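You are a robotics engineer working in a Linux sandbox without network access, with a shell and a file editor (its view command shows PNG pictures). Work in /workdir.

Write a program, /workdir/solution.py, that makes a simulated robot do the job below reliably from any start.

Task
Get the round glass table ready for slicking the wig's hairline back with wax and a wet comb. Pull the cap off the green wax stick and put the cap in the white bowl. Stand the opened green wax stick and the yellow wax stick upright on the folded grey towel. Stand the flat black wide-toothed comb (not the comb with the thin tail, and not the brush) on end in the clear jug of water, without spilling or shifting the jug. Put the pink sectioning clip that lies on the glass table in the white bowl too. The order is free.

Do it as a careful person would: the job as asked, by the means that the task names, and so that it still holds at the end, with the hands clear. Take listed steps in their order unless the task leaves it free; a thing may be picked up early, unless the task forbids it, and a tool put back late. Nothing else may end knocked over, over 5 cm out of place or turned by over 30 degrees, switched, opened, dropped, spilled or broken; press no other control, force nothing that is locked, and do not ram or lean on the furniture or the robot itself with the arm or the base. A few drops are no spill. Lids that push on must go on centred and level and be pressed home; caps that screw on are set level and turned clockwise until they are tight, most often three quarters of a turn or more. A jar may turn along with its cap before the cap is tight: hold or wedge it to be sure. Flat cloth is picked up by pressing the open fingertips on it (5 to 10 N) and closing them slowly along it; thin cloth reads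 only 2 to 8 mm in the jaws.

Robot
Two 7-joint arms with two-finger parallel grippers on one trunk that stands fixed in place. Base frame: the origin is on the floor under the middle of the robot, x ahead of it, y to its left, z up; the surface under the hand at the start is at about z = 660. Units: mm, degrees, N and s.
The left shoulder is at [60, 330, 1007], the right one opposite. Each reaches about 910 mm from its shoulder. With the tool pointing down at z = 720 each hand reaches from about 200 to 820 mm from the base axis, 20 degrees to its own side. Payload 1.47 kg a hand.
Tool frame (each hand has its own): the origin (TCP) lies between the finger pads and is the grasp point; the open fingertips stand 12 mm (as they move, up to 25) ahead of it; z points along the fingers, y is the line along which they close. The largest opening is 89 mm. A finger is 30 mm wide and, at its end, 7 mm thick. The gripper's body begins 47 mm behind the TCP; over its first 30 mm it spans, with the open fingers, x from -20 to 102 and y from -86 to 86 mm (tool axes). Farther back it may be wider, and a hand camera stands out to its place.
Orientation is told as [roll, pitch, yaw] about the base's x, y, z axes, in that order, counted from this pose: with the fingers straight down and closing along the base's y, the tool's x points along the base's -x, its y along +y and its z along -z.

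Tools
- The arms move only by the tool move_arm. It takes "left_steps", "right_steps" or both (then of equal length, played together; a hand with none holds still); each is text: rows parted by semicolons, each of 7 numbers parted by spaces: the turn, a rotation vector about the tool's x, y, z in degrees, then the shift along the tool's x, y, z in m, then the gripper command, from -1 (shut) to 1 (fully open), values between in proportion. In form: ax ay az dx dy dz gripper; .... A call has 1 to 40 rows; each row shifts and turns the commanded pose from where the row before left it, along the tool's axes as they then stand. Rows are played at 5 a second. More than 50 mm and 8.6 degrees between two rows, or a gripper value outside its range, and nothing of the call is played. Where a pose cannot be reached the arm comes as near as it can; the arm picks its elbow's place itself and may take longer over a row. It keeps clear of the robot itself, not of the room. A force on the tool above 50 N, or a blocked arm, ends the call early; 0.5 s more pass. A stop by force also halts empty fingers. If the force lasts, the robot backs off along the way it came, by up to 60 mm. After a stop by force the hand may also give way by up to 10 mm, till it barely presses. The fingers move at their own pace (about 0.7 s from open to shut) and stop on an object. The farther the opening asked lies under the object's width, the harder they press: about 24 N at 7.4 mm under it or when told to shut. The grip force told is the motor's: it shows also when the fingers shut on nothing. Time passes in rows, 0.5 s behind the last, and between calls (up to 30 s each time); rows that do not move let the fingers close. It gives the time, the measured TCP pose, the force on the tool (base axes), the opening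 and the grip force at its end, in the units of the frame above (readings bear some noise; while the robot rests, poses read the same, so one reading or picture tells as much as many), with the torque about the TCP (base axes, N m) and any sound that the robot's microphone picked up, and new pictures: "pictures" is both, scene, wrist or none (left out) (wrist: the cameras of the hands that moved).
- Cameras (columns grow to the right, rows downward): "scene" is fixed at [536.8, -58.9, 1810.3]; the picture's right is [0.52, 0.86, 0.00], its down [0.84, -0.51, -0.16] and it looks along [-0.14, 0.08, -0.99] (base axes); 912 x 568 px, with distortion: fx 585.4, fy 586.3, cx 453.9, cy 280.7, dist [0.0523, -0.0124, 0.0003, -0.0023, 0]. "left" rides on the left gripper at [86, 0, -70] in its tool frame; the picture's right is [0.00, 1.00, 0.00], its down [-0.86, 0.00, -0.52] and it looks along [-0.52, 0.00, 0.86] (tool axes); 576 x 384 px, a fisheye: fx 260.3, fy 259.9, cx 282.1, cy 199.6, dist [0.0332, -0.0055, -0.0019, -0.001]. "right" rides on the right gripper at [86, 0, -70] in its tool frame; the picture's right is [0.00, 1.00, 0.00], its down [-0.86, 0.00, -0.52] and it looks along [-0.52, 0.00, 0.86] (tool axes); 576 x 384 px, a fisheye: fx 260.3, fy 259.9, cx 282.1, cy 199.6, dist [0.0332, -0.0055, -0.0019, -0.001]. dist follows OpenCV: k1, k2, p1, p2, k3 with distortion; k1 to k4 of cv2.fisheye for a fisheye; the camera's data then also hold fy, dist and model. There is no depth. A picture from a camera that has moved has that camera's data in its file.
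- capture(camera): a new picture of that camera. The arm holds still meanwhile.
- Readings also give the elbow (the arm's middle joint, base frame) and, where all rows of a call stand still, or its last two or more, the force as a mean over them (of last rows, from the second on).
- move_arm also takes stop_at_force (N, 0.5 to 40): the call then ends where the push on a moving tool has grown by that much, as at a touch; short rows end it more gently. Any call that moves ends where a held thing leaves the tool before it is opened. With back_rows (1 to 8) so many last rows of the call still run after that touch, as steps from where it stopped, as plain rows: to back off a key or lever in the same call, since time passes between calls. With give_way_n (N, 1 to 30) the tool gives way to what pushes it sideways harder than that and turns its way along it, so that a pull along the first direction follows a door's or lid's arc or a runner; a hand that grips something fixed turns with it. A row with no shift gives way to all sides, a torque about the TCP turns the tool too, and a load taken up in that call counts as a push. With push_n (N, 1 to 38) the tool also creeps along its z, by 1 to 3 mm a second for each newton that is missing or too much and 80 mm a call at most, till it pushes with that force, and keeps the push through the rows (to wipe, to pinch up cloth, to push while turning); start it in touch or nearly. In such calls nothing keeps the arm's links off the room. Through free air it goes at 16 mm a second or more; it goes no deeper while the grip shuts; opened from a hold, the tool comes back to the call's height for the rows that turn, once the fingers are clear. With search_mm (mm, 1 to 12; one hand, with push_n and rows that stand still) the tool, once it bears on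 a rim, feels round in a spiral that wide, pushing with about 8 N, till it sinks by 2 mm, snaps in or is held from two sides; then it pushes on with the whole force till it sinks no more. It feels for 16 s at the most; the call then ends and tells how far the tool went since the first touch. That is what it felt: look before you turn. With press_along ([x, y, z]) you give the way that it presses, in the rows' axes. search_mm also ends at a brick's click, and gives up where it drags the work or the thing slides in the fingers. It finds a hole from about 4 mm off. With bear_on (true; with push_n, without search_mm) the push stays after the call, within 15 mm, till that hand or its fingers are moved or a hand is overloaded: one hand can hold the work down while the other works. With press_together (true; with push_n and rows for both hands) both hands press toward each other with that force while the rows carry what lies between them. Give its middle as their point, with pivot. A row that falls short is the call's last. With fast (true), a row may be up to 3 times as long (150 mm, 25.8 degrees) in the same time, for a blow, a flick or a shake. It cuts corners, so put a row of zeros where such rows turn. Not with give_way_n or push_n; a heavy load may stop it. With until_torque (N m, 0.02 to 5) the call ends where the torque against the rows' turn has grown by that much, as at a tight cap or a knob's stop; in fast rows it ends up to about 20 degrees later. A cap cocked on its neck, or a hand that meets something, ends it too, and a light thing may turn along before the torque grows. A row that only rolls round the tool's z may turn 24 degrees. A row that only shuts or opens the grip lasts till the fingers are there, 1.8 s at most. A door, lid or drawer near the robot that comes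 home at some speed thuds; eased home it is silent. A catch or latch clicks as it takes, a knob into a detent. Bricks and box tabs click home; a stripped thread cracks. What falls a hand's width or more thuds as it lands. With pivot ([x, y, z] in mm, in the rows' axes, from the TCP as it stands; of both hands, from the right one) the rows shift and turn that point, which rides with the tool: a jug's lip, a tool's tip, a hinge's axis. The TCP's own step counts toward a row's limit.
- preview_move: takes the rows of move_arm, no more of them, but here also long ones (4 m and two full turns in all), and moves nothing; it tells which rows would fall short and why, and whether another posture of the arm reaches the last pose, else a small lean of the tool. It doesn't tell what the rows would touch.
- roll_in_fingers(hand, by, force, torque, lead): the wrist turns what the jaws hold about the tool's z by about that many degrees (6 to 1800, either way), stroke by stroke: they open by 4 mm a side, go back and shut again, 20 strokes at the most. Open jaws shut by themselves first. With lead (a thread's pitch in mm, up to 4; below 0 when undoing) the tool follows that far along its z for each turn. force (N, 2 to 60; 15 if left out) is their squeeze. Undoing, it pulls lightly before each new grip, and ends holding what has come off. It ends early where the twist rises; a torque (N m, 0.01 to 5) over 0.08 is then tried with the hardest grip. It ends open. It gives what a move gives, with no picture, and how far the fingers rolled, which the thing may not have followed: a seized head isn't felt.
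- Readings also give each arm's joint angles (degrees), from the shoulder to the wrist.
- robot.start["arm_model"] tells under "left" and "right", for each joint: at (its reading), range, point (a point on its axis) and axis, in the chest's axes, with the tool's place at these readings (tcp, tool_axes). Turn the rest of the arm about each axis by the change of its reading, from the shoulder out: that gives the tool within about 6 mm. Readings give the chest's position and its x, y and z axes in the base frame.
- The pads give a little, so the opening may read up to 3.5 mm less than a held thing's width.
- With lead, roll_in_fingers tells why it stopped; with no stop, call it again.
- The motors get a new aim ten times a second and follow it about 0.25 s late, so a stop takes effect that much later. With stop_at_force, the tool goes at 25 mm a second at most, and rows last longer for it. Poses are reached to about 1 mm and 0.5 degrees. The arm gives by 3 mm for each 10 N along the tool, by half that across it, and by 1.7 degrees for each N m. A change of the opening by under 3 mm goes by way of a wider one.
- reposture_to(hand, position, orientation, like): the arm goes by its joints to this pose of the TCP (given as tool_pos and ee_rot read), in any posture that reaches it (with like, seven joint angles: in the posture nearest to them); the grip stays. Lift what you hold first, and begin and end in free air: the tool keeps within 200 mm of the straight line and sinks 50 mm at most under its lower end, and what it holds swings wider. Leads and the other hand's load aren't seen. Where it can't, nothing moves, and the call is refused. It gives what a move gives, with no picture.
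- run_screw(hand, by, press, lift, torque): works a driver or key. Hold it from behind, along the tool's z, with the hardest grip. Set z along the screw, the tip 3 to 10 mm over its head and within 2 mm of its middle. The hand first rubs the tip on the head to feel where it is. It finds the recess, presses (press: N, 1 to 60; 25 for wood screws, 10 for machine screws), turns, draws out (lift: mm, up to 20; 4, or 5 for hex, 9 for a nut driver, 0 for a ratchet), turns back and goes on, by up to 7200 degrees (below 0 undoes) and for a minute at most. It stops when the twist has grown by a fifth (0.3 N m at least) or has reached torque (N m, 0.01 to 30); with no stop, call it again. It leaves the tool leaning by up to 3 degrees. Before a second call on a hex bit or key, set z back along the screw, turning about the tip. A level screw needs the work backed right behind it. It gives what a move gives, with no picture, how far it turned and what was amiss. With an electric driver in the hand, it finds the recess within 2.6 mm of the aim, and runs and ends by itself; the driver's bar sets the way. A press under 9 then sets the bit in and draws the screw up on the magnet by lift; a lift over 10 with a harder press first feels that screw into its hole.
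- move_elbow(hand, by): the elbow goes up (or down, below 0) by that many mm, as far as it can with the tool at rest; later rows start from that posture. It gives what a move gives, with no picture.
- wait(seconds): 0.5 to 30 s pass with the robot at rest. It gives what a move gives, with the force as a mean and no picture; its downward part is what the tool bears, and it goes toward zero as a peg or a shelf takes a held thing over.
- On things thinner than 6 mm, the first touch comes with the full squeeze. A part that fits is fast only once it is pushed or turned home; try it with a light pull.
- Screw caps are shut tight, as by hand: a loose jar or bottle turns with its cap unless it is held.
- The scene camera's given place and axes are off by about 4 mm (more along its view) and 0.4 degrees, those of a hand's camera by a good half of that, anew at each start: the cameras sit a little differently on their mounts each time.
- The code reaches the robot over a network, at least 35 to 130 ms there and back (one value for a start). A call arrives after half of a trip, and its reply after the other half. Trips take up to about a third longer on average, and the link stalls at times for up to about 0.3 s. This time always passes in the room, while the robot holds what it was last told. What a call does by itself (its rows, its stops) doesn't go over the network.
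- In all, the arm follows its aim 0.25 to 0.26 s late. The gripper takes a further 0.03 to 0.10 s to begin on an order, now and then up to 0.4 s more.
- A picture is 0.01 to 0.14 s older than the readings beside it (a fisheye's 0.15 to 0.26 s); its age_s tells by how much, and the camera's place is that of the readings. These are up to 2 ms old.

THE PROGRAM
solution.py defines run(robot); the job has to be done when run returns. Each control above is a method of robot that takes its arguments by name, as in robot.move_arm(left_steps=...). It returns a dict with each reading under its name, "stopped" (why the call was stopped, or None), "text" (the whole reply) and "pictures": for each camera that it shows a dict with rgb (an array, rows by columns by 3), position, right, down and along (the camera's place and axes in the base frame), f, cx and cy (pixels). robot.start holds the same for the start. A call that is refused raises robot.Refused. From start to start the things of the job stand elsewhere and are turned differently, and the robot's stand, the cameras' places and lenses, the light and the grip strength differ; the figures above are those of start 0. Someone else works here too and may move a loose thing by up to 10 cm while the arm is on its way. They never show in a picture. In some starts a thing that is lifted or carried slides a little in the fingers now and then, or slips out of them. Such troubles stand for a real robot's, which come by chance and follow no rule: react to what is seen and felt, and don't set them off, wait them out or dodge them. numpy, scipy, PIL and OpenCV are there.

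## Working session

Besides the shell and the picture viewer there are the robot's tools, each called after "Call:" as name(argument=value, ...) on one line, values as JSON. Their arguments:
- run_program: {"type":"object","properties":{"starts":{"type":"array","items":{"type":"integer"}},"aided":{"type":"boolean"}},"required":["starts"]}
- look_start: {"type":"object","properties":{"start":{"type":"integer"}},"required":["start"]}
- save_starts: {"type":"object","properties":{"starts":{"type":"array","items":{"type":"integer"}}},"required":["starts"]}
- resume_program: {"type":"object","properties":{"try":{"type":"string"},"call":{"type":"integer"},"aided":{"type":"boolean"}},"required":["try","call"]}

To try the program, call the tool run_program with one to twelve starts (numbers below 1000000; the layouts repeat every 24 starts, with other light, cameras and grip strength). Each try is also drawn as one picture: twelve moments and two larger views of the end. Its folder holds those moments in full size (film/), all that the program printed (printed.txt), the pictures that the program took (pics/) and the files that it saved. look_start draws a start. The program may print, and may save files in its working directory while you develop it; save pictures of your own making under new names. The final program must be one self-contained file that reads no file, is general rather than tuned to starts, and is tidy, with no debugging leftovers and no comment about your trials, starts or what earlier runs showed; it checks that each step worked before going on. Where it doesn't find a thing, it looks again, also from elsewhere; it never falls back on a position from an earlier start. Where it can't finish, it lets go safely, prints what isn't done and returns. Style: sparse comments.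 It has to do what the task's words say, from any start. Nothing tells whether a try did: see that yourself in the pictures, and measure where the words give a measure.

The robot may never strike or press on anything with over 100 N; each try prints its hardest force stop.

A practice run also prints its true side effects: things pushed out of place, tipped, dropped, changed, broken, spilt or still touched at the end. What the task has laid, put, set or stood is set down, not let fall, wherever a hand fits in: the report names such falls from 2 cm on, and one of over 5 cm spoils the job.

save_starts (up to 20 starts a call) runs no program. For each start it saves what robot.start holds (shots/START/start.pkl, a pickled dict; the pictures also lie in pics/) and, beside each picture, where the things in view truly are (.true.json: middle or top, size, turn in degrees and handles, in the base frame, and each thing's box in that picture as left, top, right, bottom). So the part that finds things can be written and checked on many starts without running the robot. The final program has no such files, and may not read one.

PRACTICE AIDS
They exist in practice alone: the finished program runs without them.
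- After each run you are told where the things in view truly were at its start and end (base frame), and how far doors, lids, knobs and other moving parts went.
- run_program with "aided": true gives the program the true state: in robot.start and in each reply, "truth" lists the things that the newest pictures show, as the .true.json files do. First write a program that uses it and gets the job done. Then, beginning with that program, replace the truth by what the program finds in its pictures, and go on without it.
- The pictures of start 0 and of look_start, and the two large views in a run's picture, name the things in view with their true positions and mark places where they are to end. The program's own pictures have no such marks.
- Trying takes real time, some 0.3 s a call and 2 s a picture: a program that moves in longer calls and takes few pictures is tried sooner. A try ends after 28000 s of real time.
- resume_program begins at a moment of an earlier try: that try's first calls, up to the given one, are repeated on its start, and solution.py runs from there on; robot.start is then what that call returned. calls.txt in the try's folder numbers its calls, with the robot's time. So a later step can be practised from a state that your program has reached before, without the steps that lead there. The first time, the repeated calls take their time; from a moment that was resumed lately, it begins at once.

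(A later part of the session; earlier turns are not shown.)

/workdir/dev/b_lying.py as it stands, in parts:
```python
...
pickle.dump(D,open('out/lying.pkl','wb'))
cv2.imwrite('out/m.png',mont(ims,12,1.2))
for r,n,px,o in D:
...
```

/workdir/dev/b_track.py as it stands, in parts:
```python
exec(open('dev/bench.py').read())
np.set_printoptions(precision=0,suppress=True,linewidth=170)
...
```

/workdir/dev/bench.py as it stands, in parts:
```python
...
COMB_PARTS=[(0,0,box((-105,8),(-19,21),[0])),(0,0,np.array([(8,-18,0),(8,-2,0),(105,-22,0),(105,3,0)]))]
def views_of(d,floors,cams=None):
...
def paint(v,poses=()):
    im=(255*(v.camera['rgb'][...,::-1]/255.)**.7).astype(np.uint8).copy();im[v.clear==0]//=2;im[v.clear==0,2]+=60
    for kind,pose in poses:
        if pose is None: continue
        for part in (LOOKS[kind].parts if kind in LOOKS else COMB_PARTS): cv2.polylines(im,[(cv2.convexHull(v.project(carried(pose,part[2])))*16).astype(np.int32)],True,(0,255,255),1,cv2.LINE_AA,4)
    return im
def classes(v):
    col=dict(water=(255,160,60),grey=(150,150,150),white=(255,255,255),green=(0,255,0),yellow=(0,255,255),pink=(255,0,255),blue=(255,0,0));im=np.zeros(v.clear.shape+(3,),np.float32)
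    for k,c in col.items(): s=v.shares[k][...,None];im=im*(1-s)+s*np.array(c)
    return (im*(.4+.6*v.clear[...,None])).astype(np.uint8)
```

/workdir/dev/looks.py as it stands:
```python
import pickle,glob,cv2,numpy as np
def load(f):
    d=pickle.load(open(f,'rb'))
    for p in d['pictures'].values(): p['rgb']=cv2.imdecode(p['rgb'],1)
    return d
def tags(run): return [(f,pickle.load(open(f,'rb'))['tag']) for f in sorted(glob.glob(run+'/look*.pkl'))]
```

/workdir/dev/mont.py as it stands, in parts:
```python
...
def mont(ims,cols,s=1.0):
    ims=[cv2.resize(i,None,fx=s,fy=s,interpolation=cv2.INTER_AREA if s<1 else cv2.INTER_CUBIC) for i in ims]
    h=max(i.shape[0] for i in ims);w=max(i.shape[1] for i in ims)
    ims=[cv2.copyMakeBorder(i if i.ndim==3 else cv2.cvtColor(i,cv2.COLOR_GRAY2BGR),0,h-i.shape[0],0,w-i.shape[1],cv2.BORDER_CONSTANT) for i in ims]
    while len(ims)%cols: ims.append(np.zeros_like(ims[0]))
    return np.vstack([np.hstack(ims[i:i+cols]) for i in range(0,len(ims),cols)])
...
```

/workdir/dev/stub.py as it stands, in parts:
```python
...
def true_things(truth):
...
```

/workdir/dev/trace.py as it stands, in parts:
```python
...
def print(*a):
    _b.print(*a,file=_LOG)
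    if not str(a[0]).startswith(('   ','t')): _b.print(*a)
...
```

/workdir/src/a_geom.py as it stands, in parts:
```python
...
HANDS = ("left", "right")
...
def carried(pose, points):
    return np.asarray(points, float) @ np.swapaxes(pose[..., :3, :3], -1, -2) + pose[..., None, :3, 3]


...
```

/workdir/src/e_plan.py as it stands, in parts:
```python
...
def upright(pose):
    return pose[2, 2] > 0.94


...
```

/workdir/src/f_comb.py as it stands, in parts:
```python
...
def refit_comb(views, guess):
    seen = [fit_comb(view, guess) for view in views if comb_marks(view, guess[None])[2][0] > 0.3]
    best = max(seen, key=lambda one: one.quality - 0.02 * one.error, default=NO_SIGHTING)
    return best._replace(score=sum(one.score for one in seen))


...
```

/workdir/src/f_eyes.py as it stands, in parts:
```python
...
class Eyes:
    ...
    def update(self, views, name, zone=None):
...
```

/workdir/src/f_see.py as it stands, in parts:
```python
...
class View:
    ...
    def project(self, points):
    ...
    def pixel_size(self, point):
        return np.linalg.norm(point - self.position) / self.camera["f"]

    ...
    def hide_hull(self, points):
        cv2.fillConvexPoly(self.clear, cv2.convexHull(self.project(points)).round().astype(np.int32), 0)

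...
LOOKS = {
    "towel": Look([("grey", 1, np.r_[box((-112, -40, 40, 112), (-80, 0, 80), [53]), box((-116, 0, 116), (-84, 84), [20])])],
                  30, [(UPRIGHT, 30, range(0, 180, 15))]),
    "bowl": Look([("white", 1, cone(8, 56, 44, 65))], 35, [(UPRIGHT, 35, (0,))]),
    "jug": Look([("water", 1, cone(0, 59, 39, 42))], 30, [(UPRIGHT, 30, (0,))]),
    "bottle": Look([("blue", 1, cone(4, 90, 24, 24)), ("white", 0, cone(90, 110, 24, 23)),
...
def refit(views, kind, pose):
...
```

```bash
cd /workdir && cat > dev/show2.py <<'P'
exec(open('dev/bench.py').read())
# usage: RUN/NN/kind ... : every view of that look, cropped round the thing; truth in red, fit in yellow
ims=[]
for a in sys.argv[1:]:
    run,l,kind=a.split('/');run='runs/'+run;fl={};K={}
    for f,t in tags(run):
        K.update(true_things(pickle.load(open(f,'rb'))['truth'].values()))
        if not fl: views_of(load(f),fl)
        if 'look'+l in f: break
    d=load(f);vs=views_of(d,fl);n='green' if kind=='capped' else kind;c=t.split()[-1]
    for v in vs:
        if c in K and c!='comb':
            for p in LOOKS[c].parts: v.hide_hull(carried(K[c],p[2]))
        parts=LOOKS[kind].parts if kind!='comb' else COMB_PARTS
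        s=refit([v],kind,K[n]) if kind!='comb' else refit_comb([v],K[n]);c0=v.project(K[n][None,:3,3]+(0,0,40))[0];h=int(min(130/v.pixel_size(K[n][:3,3]),190))
        if s.pose is None: continue
        im=paint(v,[(kind,s.pose)]);cl=classes(v) if kind!='jug' else cv2.cvtColor(np.clip(v.layers@np.float32([1.4,7,0,0])*50+128,0,255).astype(np.uint8),cv2.COLOR_GRAY2BGR)
        for p in parts: cv2.polylines(cl,[(cv2.convexHull(v.project(carried(K[n],p[2])))*16).astype(np.int32)],True,(0,0,255),1,cv2.LINE_AA,4)
        o=[cv2.resize(cv2.getRectSubPix(i,(2*h,2*h),tuple(map(float,c0))),(280,280),interpolation=cv2.INTER_CUBIC) for i in (im,cl)]
        cv2.putText(o[0],'%s %s %s q%.2f s%.2f'%(a[9:],v.name[0],(s.pose-K[n])[:2,3].round(),s.quality,s.seen),(2,14),0,.42,(0,255,255),1,cv2.LINE_AA);ims+=o
cv2.imwrite('out/m.png',mont(ims,4,1))
P
python dev/show2.py 016_start73/30/jug 016_start70/12/yellow 016_start76/15/yellow 016_start73/35/comb; grep -B3 'comb is not' runs/016_start73/log.txt | cut -c1-100
```

```text
      comb: comb q0.80 s1.00 v1.7 e3.1 -> at [394.  18. 663.] ERR 2
   look36 right comb - t385 cpu81 shift [ 5. 12.  0.]
      comb: comb q0.33 s1.00 v0.5 e2.9 -> LOST
Looking again: the comb is not where it was.
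```

View /workdir/out/m.png

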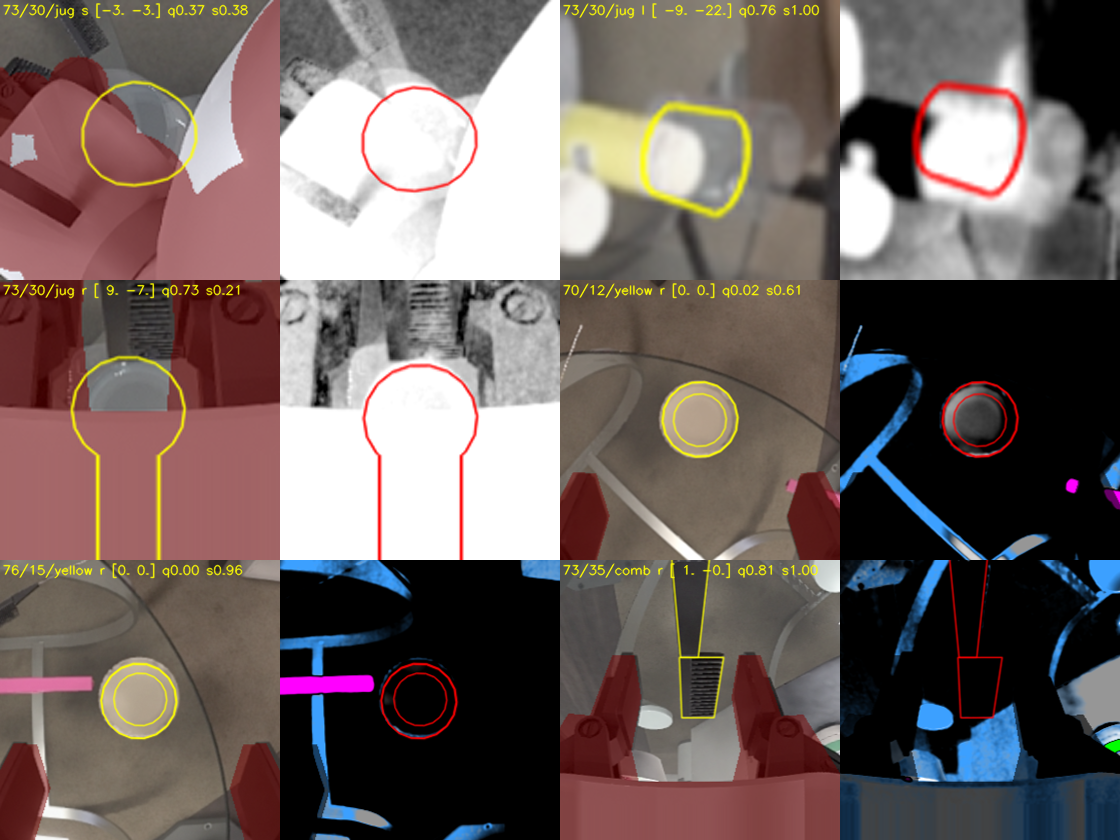

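```bash
cd /workdir && cat > dev/b_err.py <<'P'
exec(open('dev/bench.py').read())
R=[]
for run in sorted(glob.glob('runs/01[2-6]_*')):
    S=[f for f,t in tags(run) if t=='survey'];fl={};views_of(load(S[0]),fl)
    d=load(S[2]);K=true_things(d['truth'].values())
    for v in views_of(d,fl,HANDS):
        for n in ('jug','bowl','towel','yellow','clip'):
            if n in K and (n!='clip' or K[n][2,3]<665) and upright(K[n]):
                s=refit([v],n,K[n])
                if s.quality>.55 and s.seen>.6:
                    ray=K[n][:3,3]-v.position;D=np.linalg.norm(ray);R.append((('jug','bowl','towel','yellow','clip').index(n),D,-ray[2]/D,np.hypot(*(s.pose-K[n])[:2,3]),s.error))
R=np.array(R)
for k,n in enumerate(('jug','bowl','towel','yellow','clip')):
    for lo,hi in ((0,500),(500,650),(650,800),(800,2000)):
        a=R[(R[:,0]==k)&(R[:,1]>lo)&(R[:,1]<=hi)]
        if len(a): print(n,lo,len(a),'sin %.2f'%a[:,2].mean(),'err',np.percentile(a[:,3],[50,90,100]).round(),'claimed %.1f'%a[:,4].mean())
P
python dev/b_err.py; cat dev/b_close.py
```

```text
jug 500 9 sin 0.82 err [3. 5. 6.] claimed 4.9
jug 650 28 sin 0.69 err [ 4. 10. 19.] claimed 5.6
jug 800 23 sin 0.57 err [ 7. 15. 18.] claimed 6.2
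bowl 500 12 sin 0.83 err [5. 7. 7.] claimed 7.3
bowl 650 24 sin 0.72 err [ 5.  8. 14.] claimed 7.0
bowl 800 1 sin 0.63 err [4. 4. 4.] claimed 6.8
towel 500 22 sin 0.87 err [ 6. 12. 17.] claimed 5.7
towel 650 13 sin 0.69 err [ 8. 14. 38.] claimed 6.6
towel 800 21 sin 0.61 err [11. 29. 35.] claimed 7.4
yellow 500 12 sin 0.93 err [ 4.  8. 10.] claimed 6.9
yellow 650 19 sin 0.74 err [ 6. 10. 12.] claimed 6.5
yellow 800 20 sin 0.56 err [ 4. 11. 24.] claimed 8.7
clip 500 20 sin 0.87 err [ 4.  8. 13.] claimed 5.2
clip 650 22 sin 0.69 err [ 5.  9. 17.] claimed 5.8
clip 800 12 sin 0.58 err [ 4. 12. 14.] claimed 6.8
exec(open('dev/b_search.py').read().split("if __name__")[0])
rng=np.random.default_rng(0);R=collections.defaultdict(list)
for run in RUNS:
    fl={};K={};i=0;last=None
    for f,t in tags(run)[:40]:
        d=load(f);K.update(true_things(d['truth'].values()))
        if t=='survey' and not fl: views_of(d,fl)
        if t in('survey','tour'): continue
        h,n,c=t.split();i=i+1 if t==last else 0;last=t
        if n=='comb' or n not in K: continue
        vs=views_of(d,fl);kind='capped' if n=='green' and capped(K) else n
        for v in vs:
            v.explain('water',carried(K['towel'],LOOKS['towel'].parts[0][2]))
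            if c!='-' and c in K and c!='comb':
                for p in LOOKS[c].parts: v.hide_hull(carried(K[c],p[2]))
                v.maps={}
        s=refit(vs,kind,nudged(K[n],K[n][:3,3],*rng.normal(0,5,2),rng.normal(0,3)));e=err(kind,s.pose,K[n])
        R[kind,i%3].append((e[0],abs(e[1]),s.quality,s.seen,s.error,f[5:-4]))
for k,v in sorted(R.items()):
    a=np.array([x[:5] for x in v]);print(k,len(v),'err med %.1f p90 %.1f max %.1f ang max %.1f | q min %.2f med %.2f seen min %.2f med %.2f errest %.1f'%(np.median(a[:,0]),np.percentile(a[:,0],90),a[:,0].max(),a[:,1].max(),a[:,2].min(),np.median(a[:,2]),a[:,3].min(),np.median(a[:,3]),np.median(a[:,4])),v[a[:,0].argmax()][5],v[a[:,2].argmin()][5])
```

```bash
cd /workdir && wc -l src/*.py && cat src/a_geom.py src/b_arm.py
```

```text
   86 src/a_geom.py
  219 src/b_arm.py
  113 src/d_body.py
  335 src/e_plan.py
   92 src/f_comb.py
  156 src/f_eyes.py
  281 src/f_see.py
  259 src/g_job.py
 1541 total
"""Readies the glass table for slicking back a wig's hairline.

Units are mm and degrees in the base frame; poses are 4 x 4 matrices.
"""
from collections import namedtuple
from dataclasses import dataclass
from itertools import compress, product

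import cv2
import numpy as np
from scipy import fft, ndimage
from scipy.spatial.transform import Rotation

TABLE = 660.0
TOWEL_TOP = TABLE + 55
HANDS = ("left", "right")
OPEN = 88.8


# ---------------------------------------------------------------- geometry

def rz(angle):
    c, s = np.cos(np.radians(angle)), np.sin(np.radians(angle))
    o, z = np.ones_like(c), np.zeros_like(c)
    return np.stack([c, -s, z, s, c, z, z, z, o], -1).reshape(np.shape(angle) + (3, 3))


def ry(angle):
    c, s = np.cos(np.radians(angle)), np.sin(np.radians(angle))
    o, z = np.ones_like(c), np.zeros_like(c)
    return np.stack([c, z, s, z, o, z, -s, z, c], -1).reshape(np.shape(angle) + (3, 3))


def frame(origin=(0, 0, 0), axes=np.eye(3)):
    origin, axes = np.asarray(origin, float), np.asarray(axes, float)
    pose = np.zeros(np.broadcast_shapes(origin.shape[:-1], axes.shape[:-2]) + (4, 4))
    pose[..., :3, :3], pose[..., :3, 3], pose[..., 3, 3] = axes, origin, 1
    return pose


def carried(pose, points):
    return np.asarray(points, float) @ np.swapaxes(pose[..., :3, :3], -1, -2) + pose[..., None, :3, 3]


def raised(pose, height):
    pose = pose.copy()
    pose[..., 2, 3] += height
    return pose


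def backed(pose, distance):
    return pose @ frame((0, 0, -distance))


def pointing(heading, tilt):
    """Tool axes with the fingers tilted from straight down toward the heading, the camera's side."""
    return rz(heading) @ ry(-tilt) @ np.diag([1.0, -1, -1])


def heading_of(vector):
    return np.degrees(np.arctan2(vector[..., 1], vector[..., 0]))


def wrap(angle):
    return (angle + 180) % 360 - 180


def turn(a, b):
    return Rotation.from_matrix(b[..., :3, :3] @ np.swapaxes(a[..., :3, :3], -1, -2)).as_rotvec()


def apart(a, b):
    return (np.linalg.norm(b[..., :3, 3] - a[..., :3, 3], axis=-1),
            np.degrees(np.linalg.norm(turn(a, b), axis=-1)))


def between(a, b, shares):
    spin, shift = turn(a, b), b[..., :3, 3] - a[..., :3, 3]
    return [frame(a[..., :3, 3] + s * shift, Rotation.from_rotvec(s * spin).as_matrix() @ a[..., :3, :3])
            for s in shares]


def hinge(excess, unit):
    return (np.maximum(excess, 0) / unit) ** 2


# ---------------------------------------------------------------- arm model

UPPER_ARM, FOREARM, WRIST = np.array([[52.5, 0, 293], [-77.5, 0, 342.5], [-76, 0, 97]])
HAND_LENGTH = 149.8
TOOL_ZERO = np.diag([-1.0, 1, -1])
FINGER_BALLS = 12


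def fingertip(gap):
    return np.sqrt(55 ** 2 - (gap / 2 - 8.9) ** 2) - 30


def hand_balls(gap):
    """Balls (x, y, z, radius) that cover the hand in the tool frame, the fingers first."""
    tip, y = fingertip(gap), gap / 2
    sides = (-1, 1)
    balls = [(x, s * (y + 3), tip - back, 9) for s in sides for x in (-8, 8) for back in (8, 24)]
    balls += [(0, s * (y + 9), tip - 44, 16) for s in sides]
    balls += [(0, s * (0.76 * y + 38), tip - 62 - 0.3 * y, 15) for s in sides]
    balls += [(0, s * b, z, r) for s in sides for b, z, r in ((28, -68, 27), (13, -115, 38))]
    balls += [(-38, 0, -90, 22), (-38, 0, -115, 22), (88, 0, -72, 25), (60, 0, -108, 16),
              (0, 0, -160, 44), (0, 0, -205, 46), (0, 0, -250, 50)]
    return np.array(balls, float)


def placed(pose, balls):
    centres = carried(pose, balls[..., :3])
    return np.concatenate([centres, np.broadcast_to(balls[..., 3:], centres.shape[:-1] + (1,))], -1)


class Arm:
    def __init__(self, hand, start):
        model = start["arm_model"][hand]
        self.sense = np.sign(model["axis"][0][2])
        self.shoulder = np.add(model["point"][0], start["chest position"])
        self.low, self.high = np.array(model["range"]).T

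    def chain(self, q):
        axes = [rz(self.sense * q[..., 0])]
        for j in range(1, 7):
            axes.append(axes[-1] @ (ry(q[..., j]) if j % 2 else rz(self.sense * q[..., j])))
        elbow = self.shoulder + axes[2] @ UPPER_ARM
        wrist = elbow + axes[3] @ FOREARM
        tcp = wrist + axes[5] @ WRIST + axes[6][..., 2] * HAND_LENGTH
        return axes, elbow, wrist, frame(tcp, axes[6] * [-1, -1, 1])

    def tool(self, q):
        return self.chain(q)[3]

    def postures(self, pose):
        """All joint solutions for a pose, sampled along the last joint."""
        q7 = np.arange(-168.0, 169, 8)
        hand = pose[:3, :3] @ rz(180 - self.sense * q7)
        span = pose[:3, 3] - pose[:3, 2] * HAND_LENGTH - hand @ WRIST - self.shoulder
        a, b = np.linalg.norm(UPPER_ARM), np.linalg.norm(FOREARM)
        straight = np.arctan2(UPPER_ARM[0], UPPER_ARM[2]) - np.arctan2(FOREARM[0], FOREARM[2])
        found = []
        with np.errstate(invalid="ignore"):
            q4 = np.degrees(straight + np.arccos(((span ** 2).sum(-1) - a * a - b * b) / (2 * a * b)))
            at_elbow = ry(-q4) @ UPPER_ARM + FOREARM
            at_hand = np.einsum("nji,nj->ni", hand, span)
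            for wrist_side, shoulder_side in product((1, -1), repeat=2):
                bend = np.arccos(at_elbow[:, 2] / np.hypot(at_hand[:, 0], at_hand[:, 2]))
                q6 = wrap(np.degrees(wrist_side * bend - np.arctan2(at_hand[:, 0], at_hand[:, 2])))
                q5 = wrap(heading_of(at_elbow) - heading_of(np.einsum("nij,nj->ni", ry(q6), at_hand)))
                upper = hand @ ry(-q6) @ rz(-q5) @ ry(-q4)
                q1 = heading_of(shoulder_side * upper[:, :, 2])
                q2 = shoulder_side * np.degrees(np.arccos(upper[:, 2, 2]))
                q3 = heading_of(shoulder_side * upper[:, 2] * [-1, 1, 0])
                found.append(np.stack([self.sense * q1, q2, self.sense * q3, q4, self.sense * q5, q6, q7], -1))
            q = np.concatenate(found)
            return q[((q > self.low + 10) & (q < self.high - 10)).all(1)]

    def track(self, q, pose):
        """The least joint motion that brings the tool to a nearby pose."""
        for _ in range(2):
            axes, elbow, wrist, tool = self.chain(q)
            tcp = tool[:, :3, 3]
            spins = np.stack([r[..., 1] if j % 2 else self.sense * r[..., 2] for j, r in enumerate(axes)], 1)
            levers = np.stack([tcp - p for p in [self.shoulder] * 3 + [elbow, wrist, wrist, tcp]], 1)
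            jacobian = np.concatenate([np.cross(spins, levers), 200 * spins], -1)
            error = np.concatenate([pose[:, :3, 3] - tcp, 200 * turn(tool, pose)], -1)
            square = np.swapaxes(jacobian, 1, 2) @ jacobian + 100 * np.eye(6)
            q = q + np.degrees(jacobian @ np.linalg.solve(square, error[..., None]))[..., 0]
        return q

    def balls(self, q, gap):
        axes, elbow, wrist, tool = self.chain(q)
        along, across = axes[3][..., 2], axes[5][..., 1]
        links = [(wrist + s * 30 * across, 48) for s in (-1, 1)]
        links += [(wrist - d * along, 60) for d in (80, 160, 240)]
        links += [(elbow, 75), ((elbow + self.shoulder) / 2, 65)]
        links = np.stack([np.concatenate([p, np.full(p.shape[:-1] + (1,), r)], -1) for p, r in links], -2)
        return np.concatenate([placed(tool, hand_balls(gap)), links], -2)

    def strain(self, q):
        margin = np.minimum(q - self.low, self.high - q)
        margin[..., 3] = np.minimum(2 * margin[..., 3], 2 * (q[..., 3] - 28))
        elbow = self.chain(q)[1]
        return (hinge(35 - margin, 18).sum(-1) + 100 * (margin.min(-1) < 7)
                + hinge(1080 - elbow[..., 2], 120) + hinge(np.abs(q[..., [0, 2, 4]]) - 50, 110).sum(-1))


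# ---------------------------------------------------------------- things and free room

# Each thing's long axis in its own frame, its radius round that axis and its height above it.
SHAPES = {
    "green": ((0, 0, 23), (0, 0, 100), 25, 24),
    "yellow": ((0, 0, 23), (0, 0, 92), 24, 23),
    "cap": ((0, 0, 12), (0, 0, 22), 26, 25),
    "clip": ((-48, 0, 8), (48, 0, 8), 9, 14),
    "comb": ((-85, 0, 0), (85, 0, 0), 24, 16),
    "bowl": ((0, 0, 0), (0, 0, 50), 66, 7),
    "jug": ((0, 0, 0), (0, 0, 100), 76, 15),
    "bottle": ((0, 0, 0), (0, 0, 150), 32, 30),
}
TOWEL_HALF = (119, 88)
PLATE_HALF, PLATE_TOP = (152, 452), 741
WORK_SPACE = 1000


def load_balls(name):
    a, b, radius, _ = SHAPES[name]
    return np.c_[np.linspace(a, b, 4), np.full(4, radius)]


class Room:
    """Upright blocks with rounded corners, and the balls of the other arm."""

    def __init__(self, things, arms, other_arm):
        blocks = {"table": (0, 0, 0, 3000, 3000, 0, TABLE), "plate": (0, 0, 0, *PLATE_HALF, 0, PLATE_TOP),
                  "mast": (-115, 0, 0, 0, 0, 30, 3000)}
        for hand, arm in arms.items():
            blocks[hand] = (*arm.shoulder[:2], 0, 0, 0, 65, arm.shoulder[2] + 60)
        for name, pose in things.items():
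            if name == "towel":
                blocks[name] = (*pose[:2, 3], heading_of(pose[:, 0]), *TOWEL_HALF, 0, TOWEL_TOP + 2)
            else:
                a, b = carried(pose, SHAPES[name][:2])
                radius, height = SHAPES[name][2:]
                blocks[name] = (*(a + b)[:2] / 2, heading_of(b - a), np.hypot(*(b - a)[:2]) / 2, 0,
                                radius, max(a[2], b[2]) + height)
        self.names = np.array(list(blocks))
        self.blocks = np.array(list(blocks.values()), np.float32).T
        self.other_arm = other_arm

    def distances(self, balls):
        x, y, heading, half_x, half_y, radius, top = self.blocks
        balls = balls.astype(np.float32)[..., None]
        dx, dy = balls[..., 0, :] - x, balls[..., 1, :] - y
        c, s = np.cos(np.radians(heading)), np.sin(np.radians(heading))
        u, v = np.abs(c * dx + s * dy) - half_x, np.abs(c * dy - s * dx) - half_y
        side = np.hypot(np.maximum(u, 0), np.maximum(v, 0)) - radius
        return np.hypot(np.maximum(side, 0), np.maximum(balls[..., 2, :] - top, 0)) - balls[..., 3, :]

    def clearance(self, balls, touching=()):
        """The least free space round a hand's or arm's balls; the fingers may meet what they are touching."""
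        free = self.distances(balls)
        free[..., :FINGER_BALLS, np.isin(self.names, ("table", *touching))] = np.inf
        free[..., self.names == "table"] += 8
        if balls.shape[-2] > len(hand_balls(0)):
            free[..., -2:, np.isin(self.names, HANDS)] = np.inf
        in_space = WORK_SPACE - np.hypot(balls[..., 0], balls[..., 1]) - balls[..., 3]
        return np.min([free.min((-1, -2)), in_space.min(-1), self.from_other_arm(balls[..., FINGER_BALLS:, :])], 0)

    def from_other_arm(self, balls):
        other = self.other_arm[FINGER_BALLS:]
        square = (balls[..., :3] ** 2).sum(-1)[..., None] + (other[:, :3] ** 2).sum(-1)
        distance = np.sqrt(np.maximum(square - 2 * balls[..., :3] @ other[:, :3].T, 0))
        return (distance - balls[..., 3:] - other[:, 3]).min((-1, -2))


def crowding(clearance):
    return hinge(30 - clearance, 10) + 3 * np.maximum(8 - clearance, 0) + 30 * (clearance < 0)


@dataclass
class Leg:
    """A straight stretch of the tool's way, for many candidates at once."""
    end: np.ndarray
    gap: float
    touching: tuple = ()
    load: np.ndarray = None
    steps: int = 3


def rate(arm, room, q, legs):
    """Plays legs from the postures q; gives each candidate's cost and last posture."""
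    strain, cost = 0, 0
    for leg in legs:
        free = np.inf
        for pose in between(arm.tool(q), leg.end, np.arange(1, leg.steps + 1) / leg.steps):
            before, q = q, arm.track(q, pose)
            short = apart(arm.tool(q), pose)[0]
            strain = np.maximum(strain, arm.strain(q) + 100 * (short > 4)
                                + hinge(np.abs(q - before).max(-1) - 25, 10))
            free = np.minimum(free, room.clearance(arm.balls(q, leg.gap), leg.touching))
            if leg.load is not None:
                load = placed(pose, leg.load)
                free = np.minimum(free, np.minimum(room.distances(load).min((-1, -2)), room.from_other_arm(load)))
        cost = cost + crowding(free)
    return cost + strain, q


def good_postures(arm, room, pose, gap, touching=(), count=3):
    """A few unlike postures that reach a pose with room to spare, as (cost, joints)."""
    q = arm.postures(pose)
    if not len(q):
        return []
    cost = arm.strain(q) + crowding(room.clearance(arm.balls(q, gap), touching))
    best = []
    for i in np.argsort(cost):
        if cost[i] < 60 and all(np.abs(q[i] - other).max() > 40 for _, other in best):
            best.append((cost[i], q[i]))
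            if len(best) == count:
                break
    return best
```

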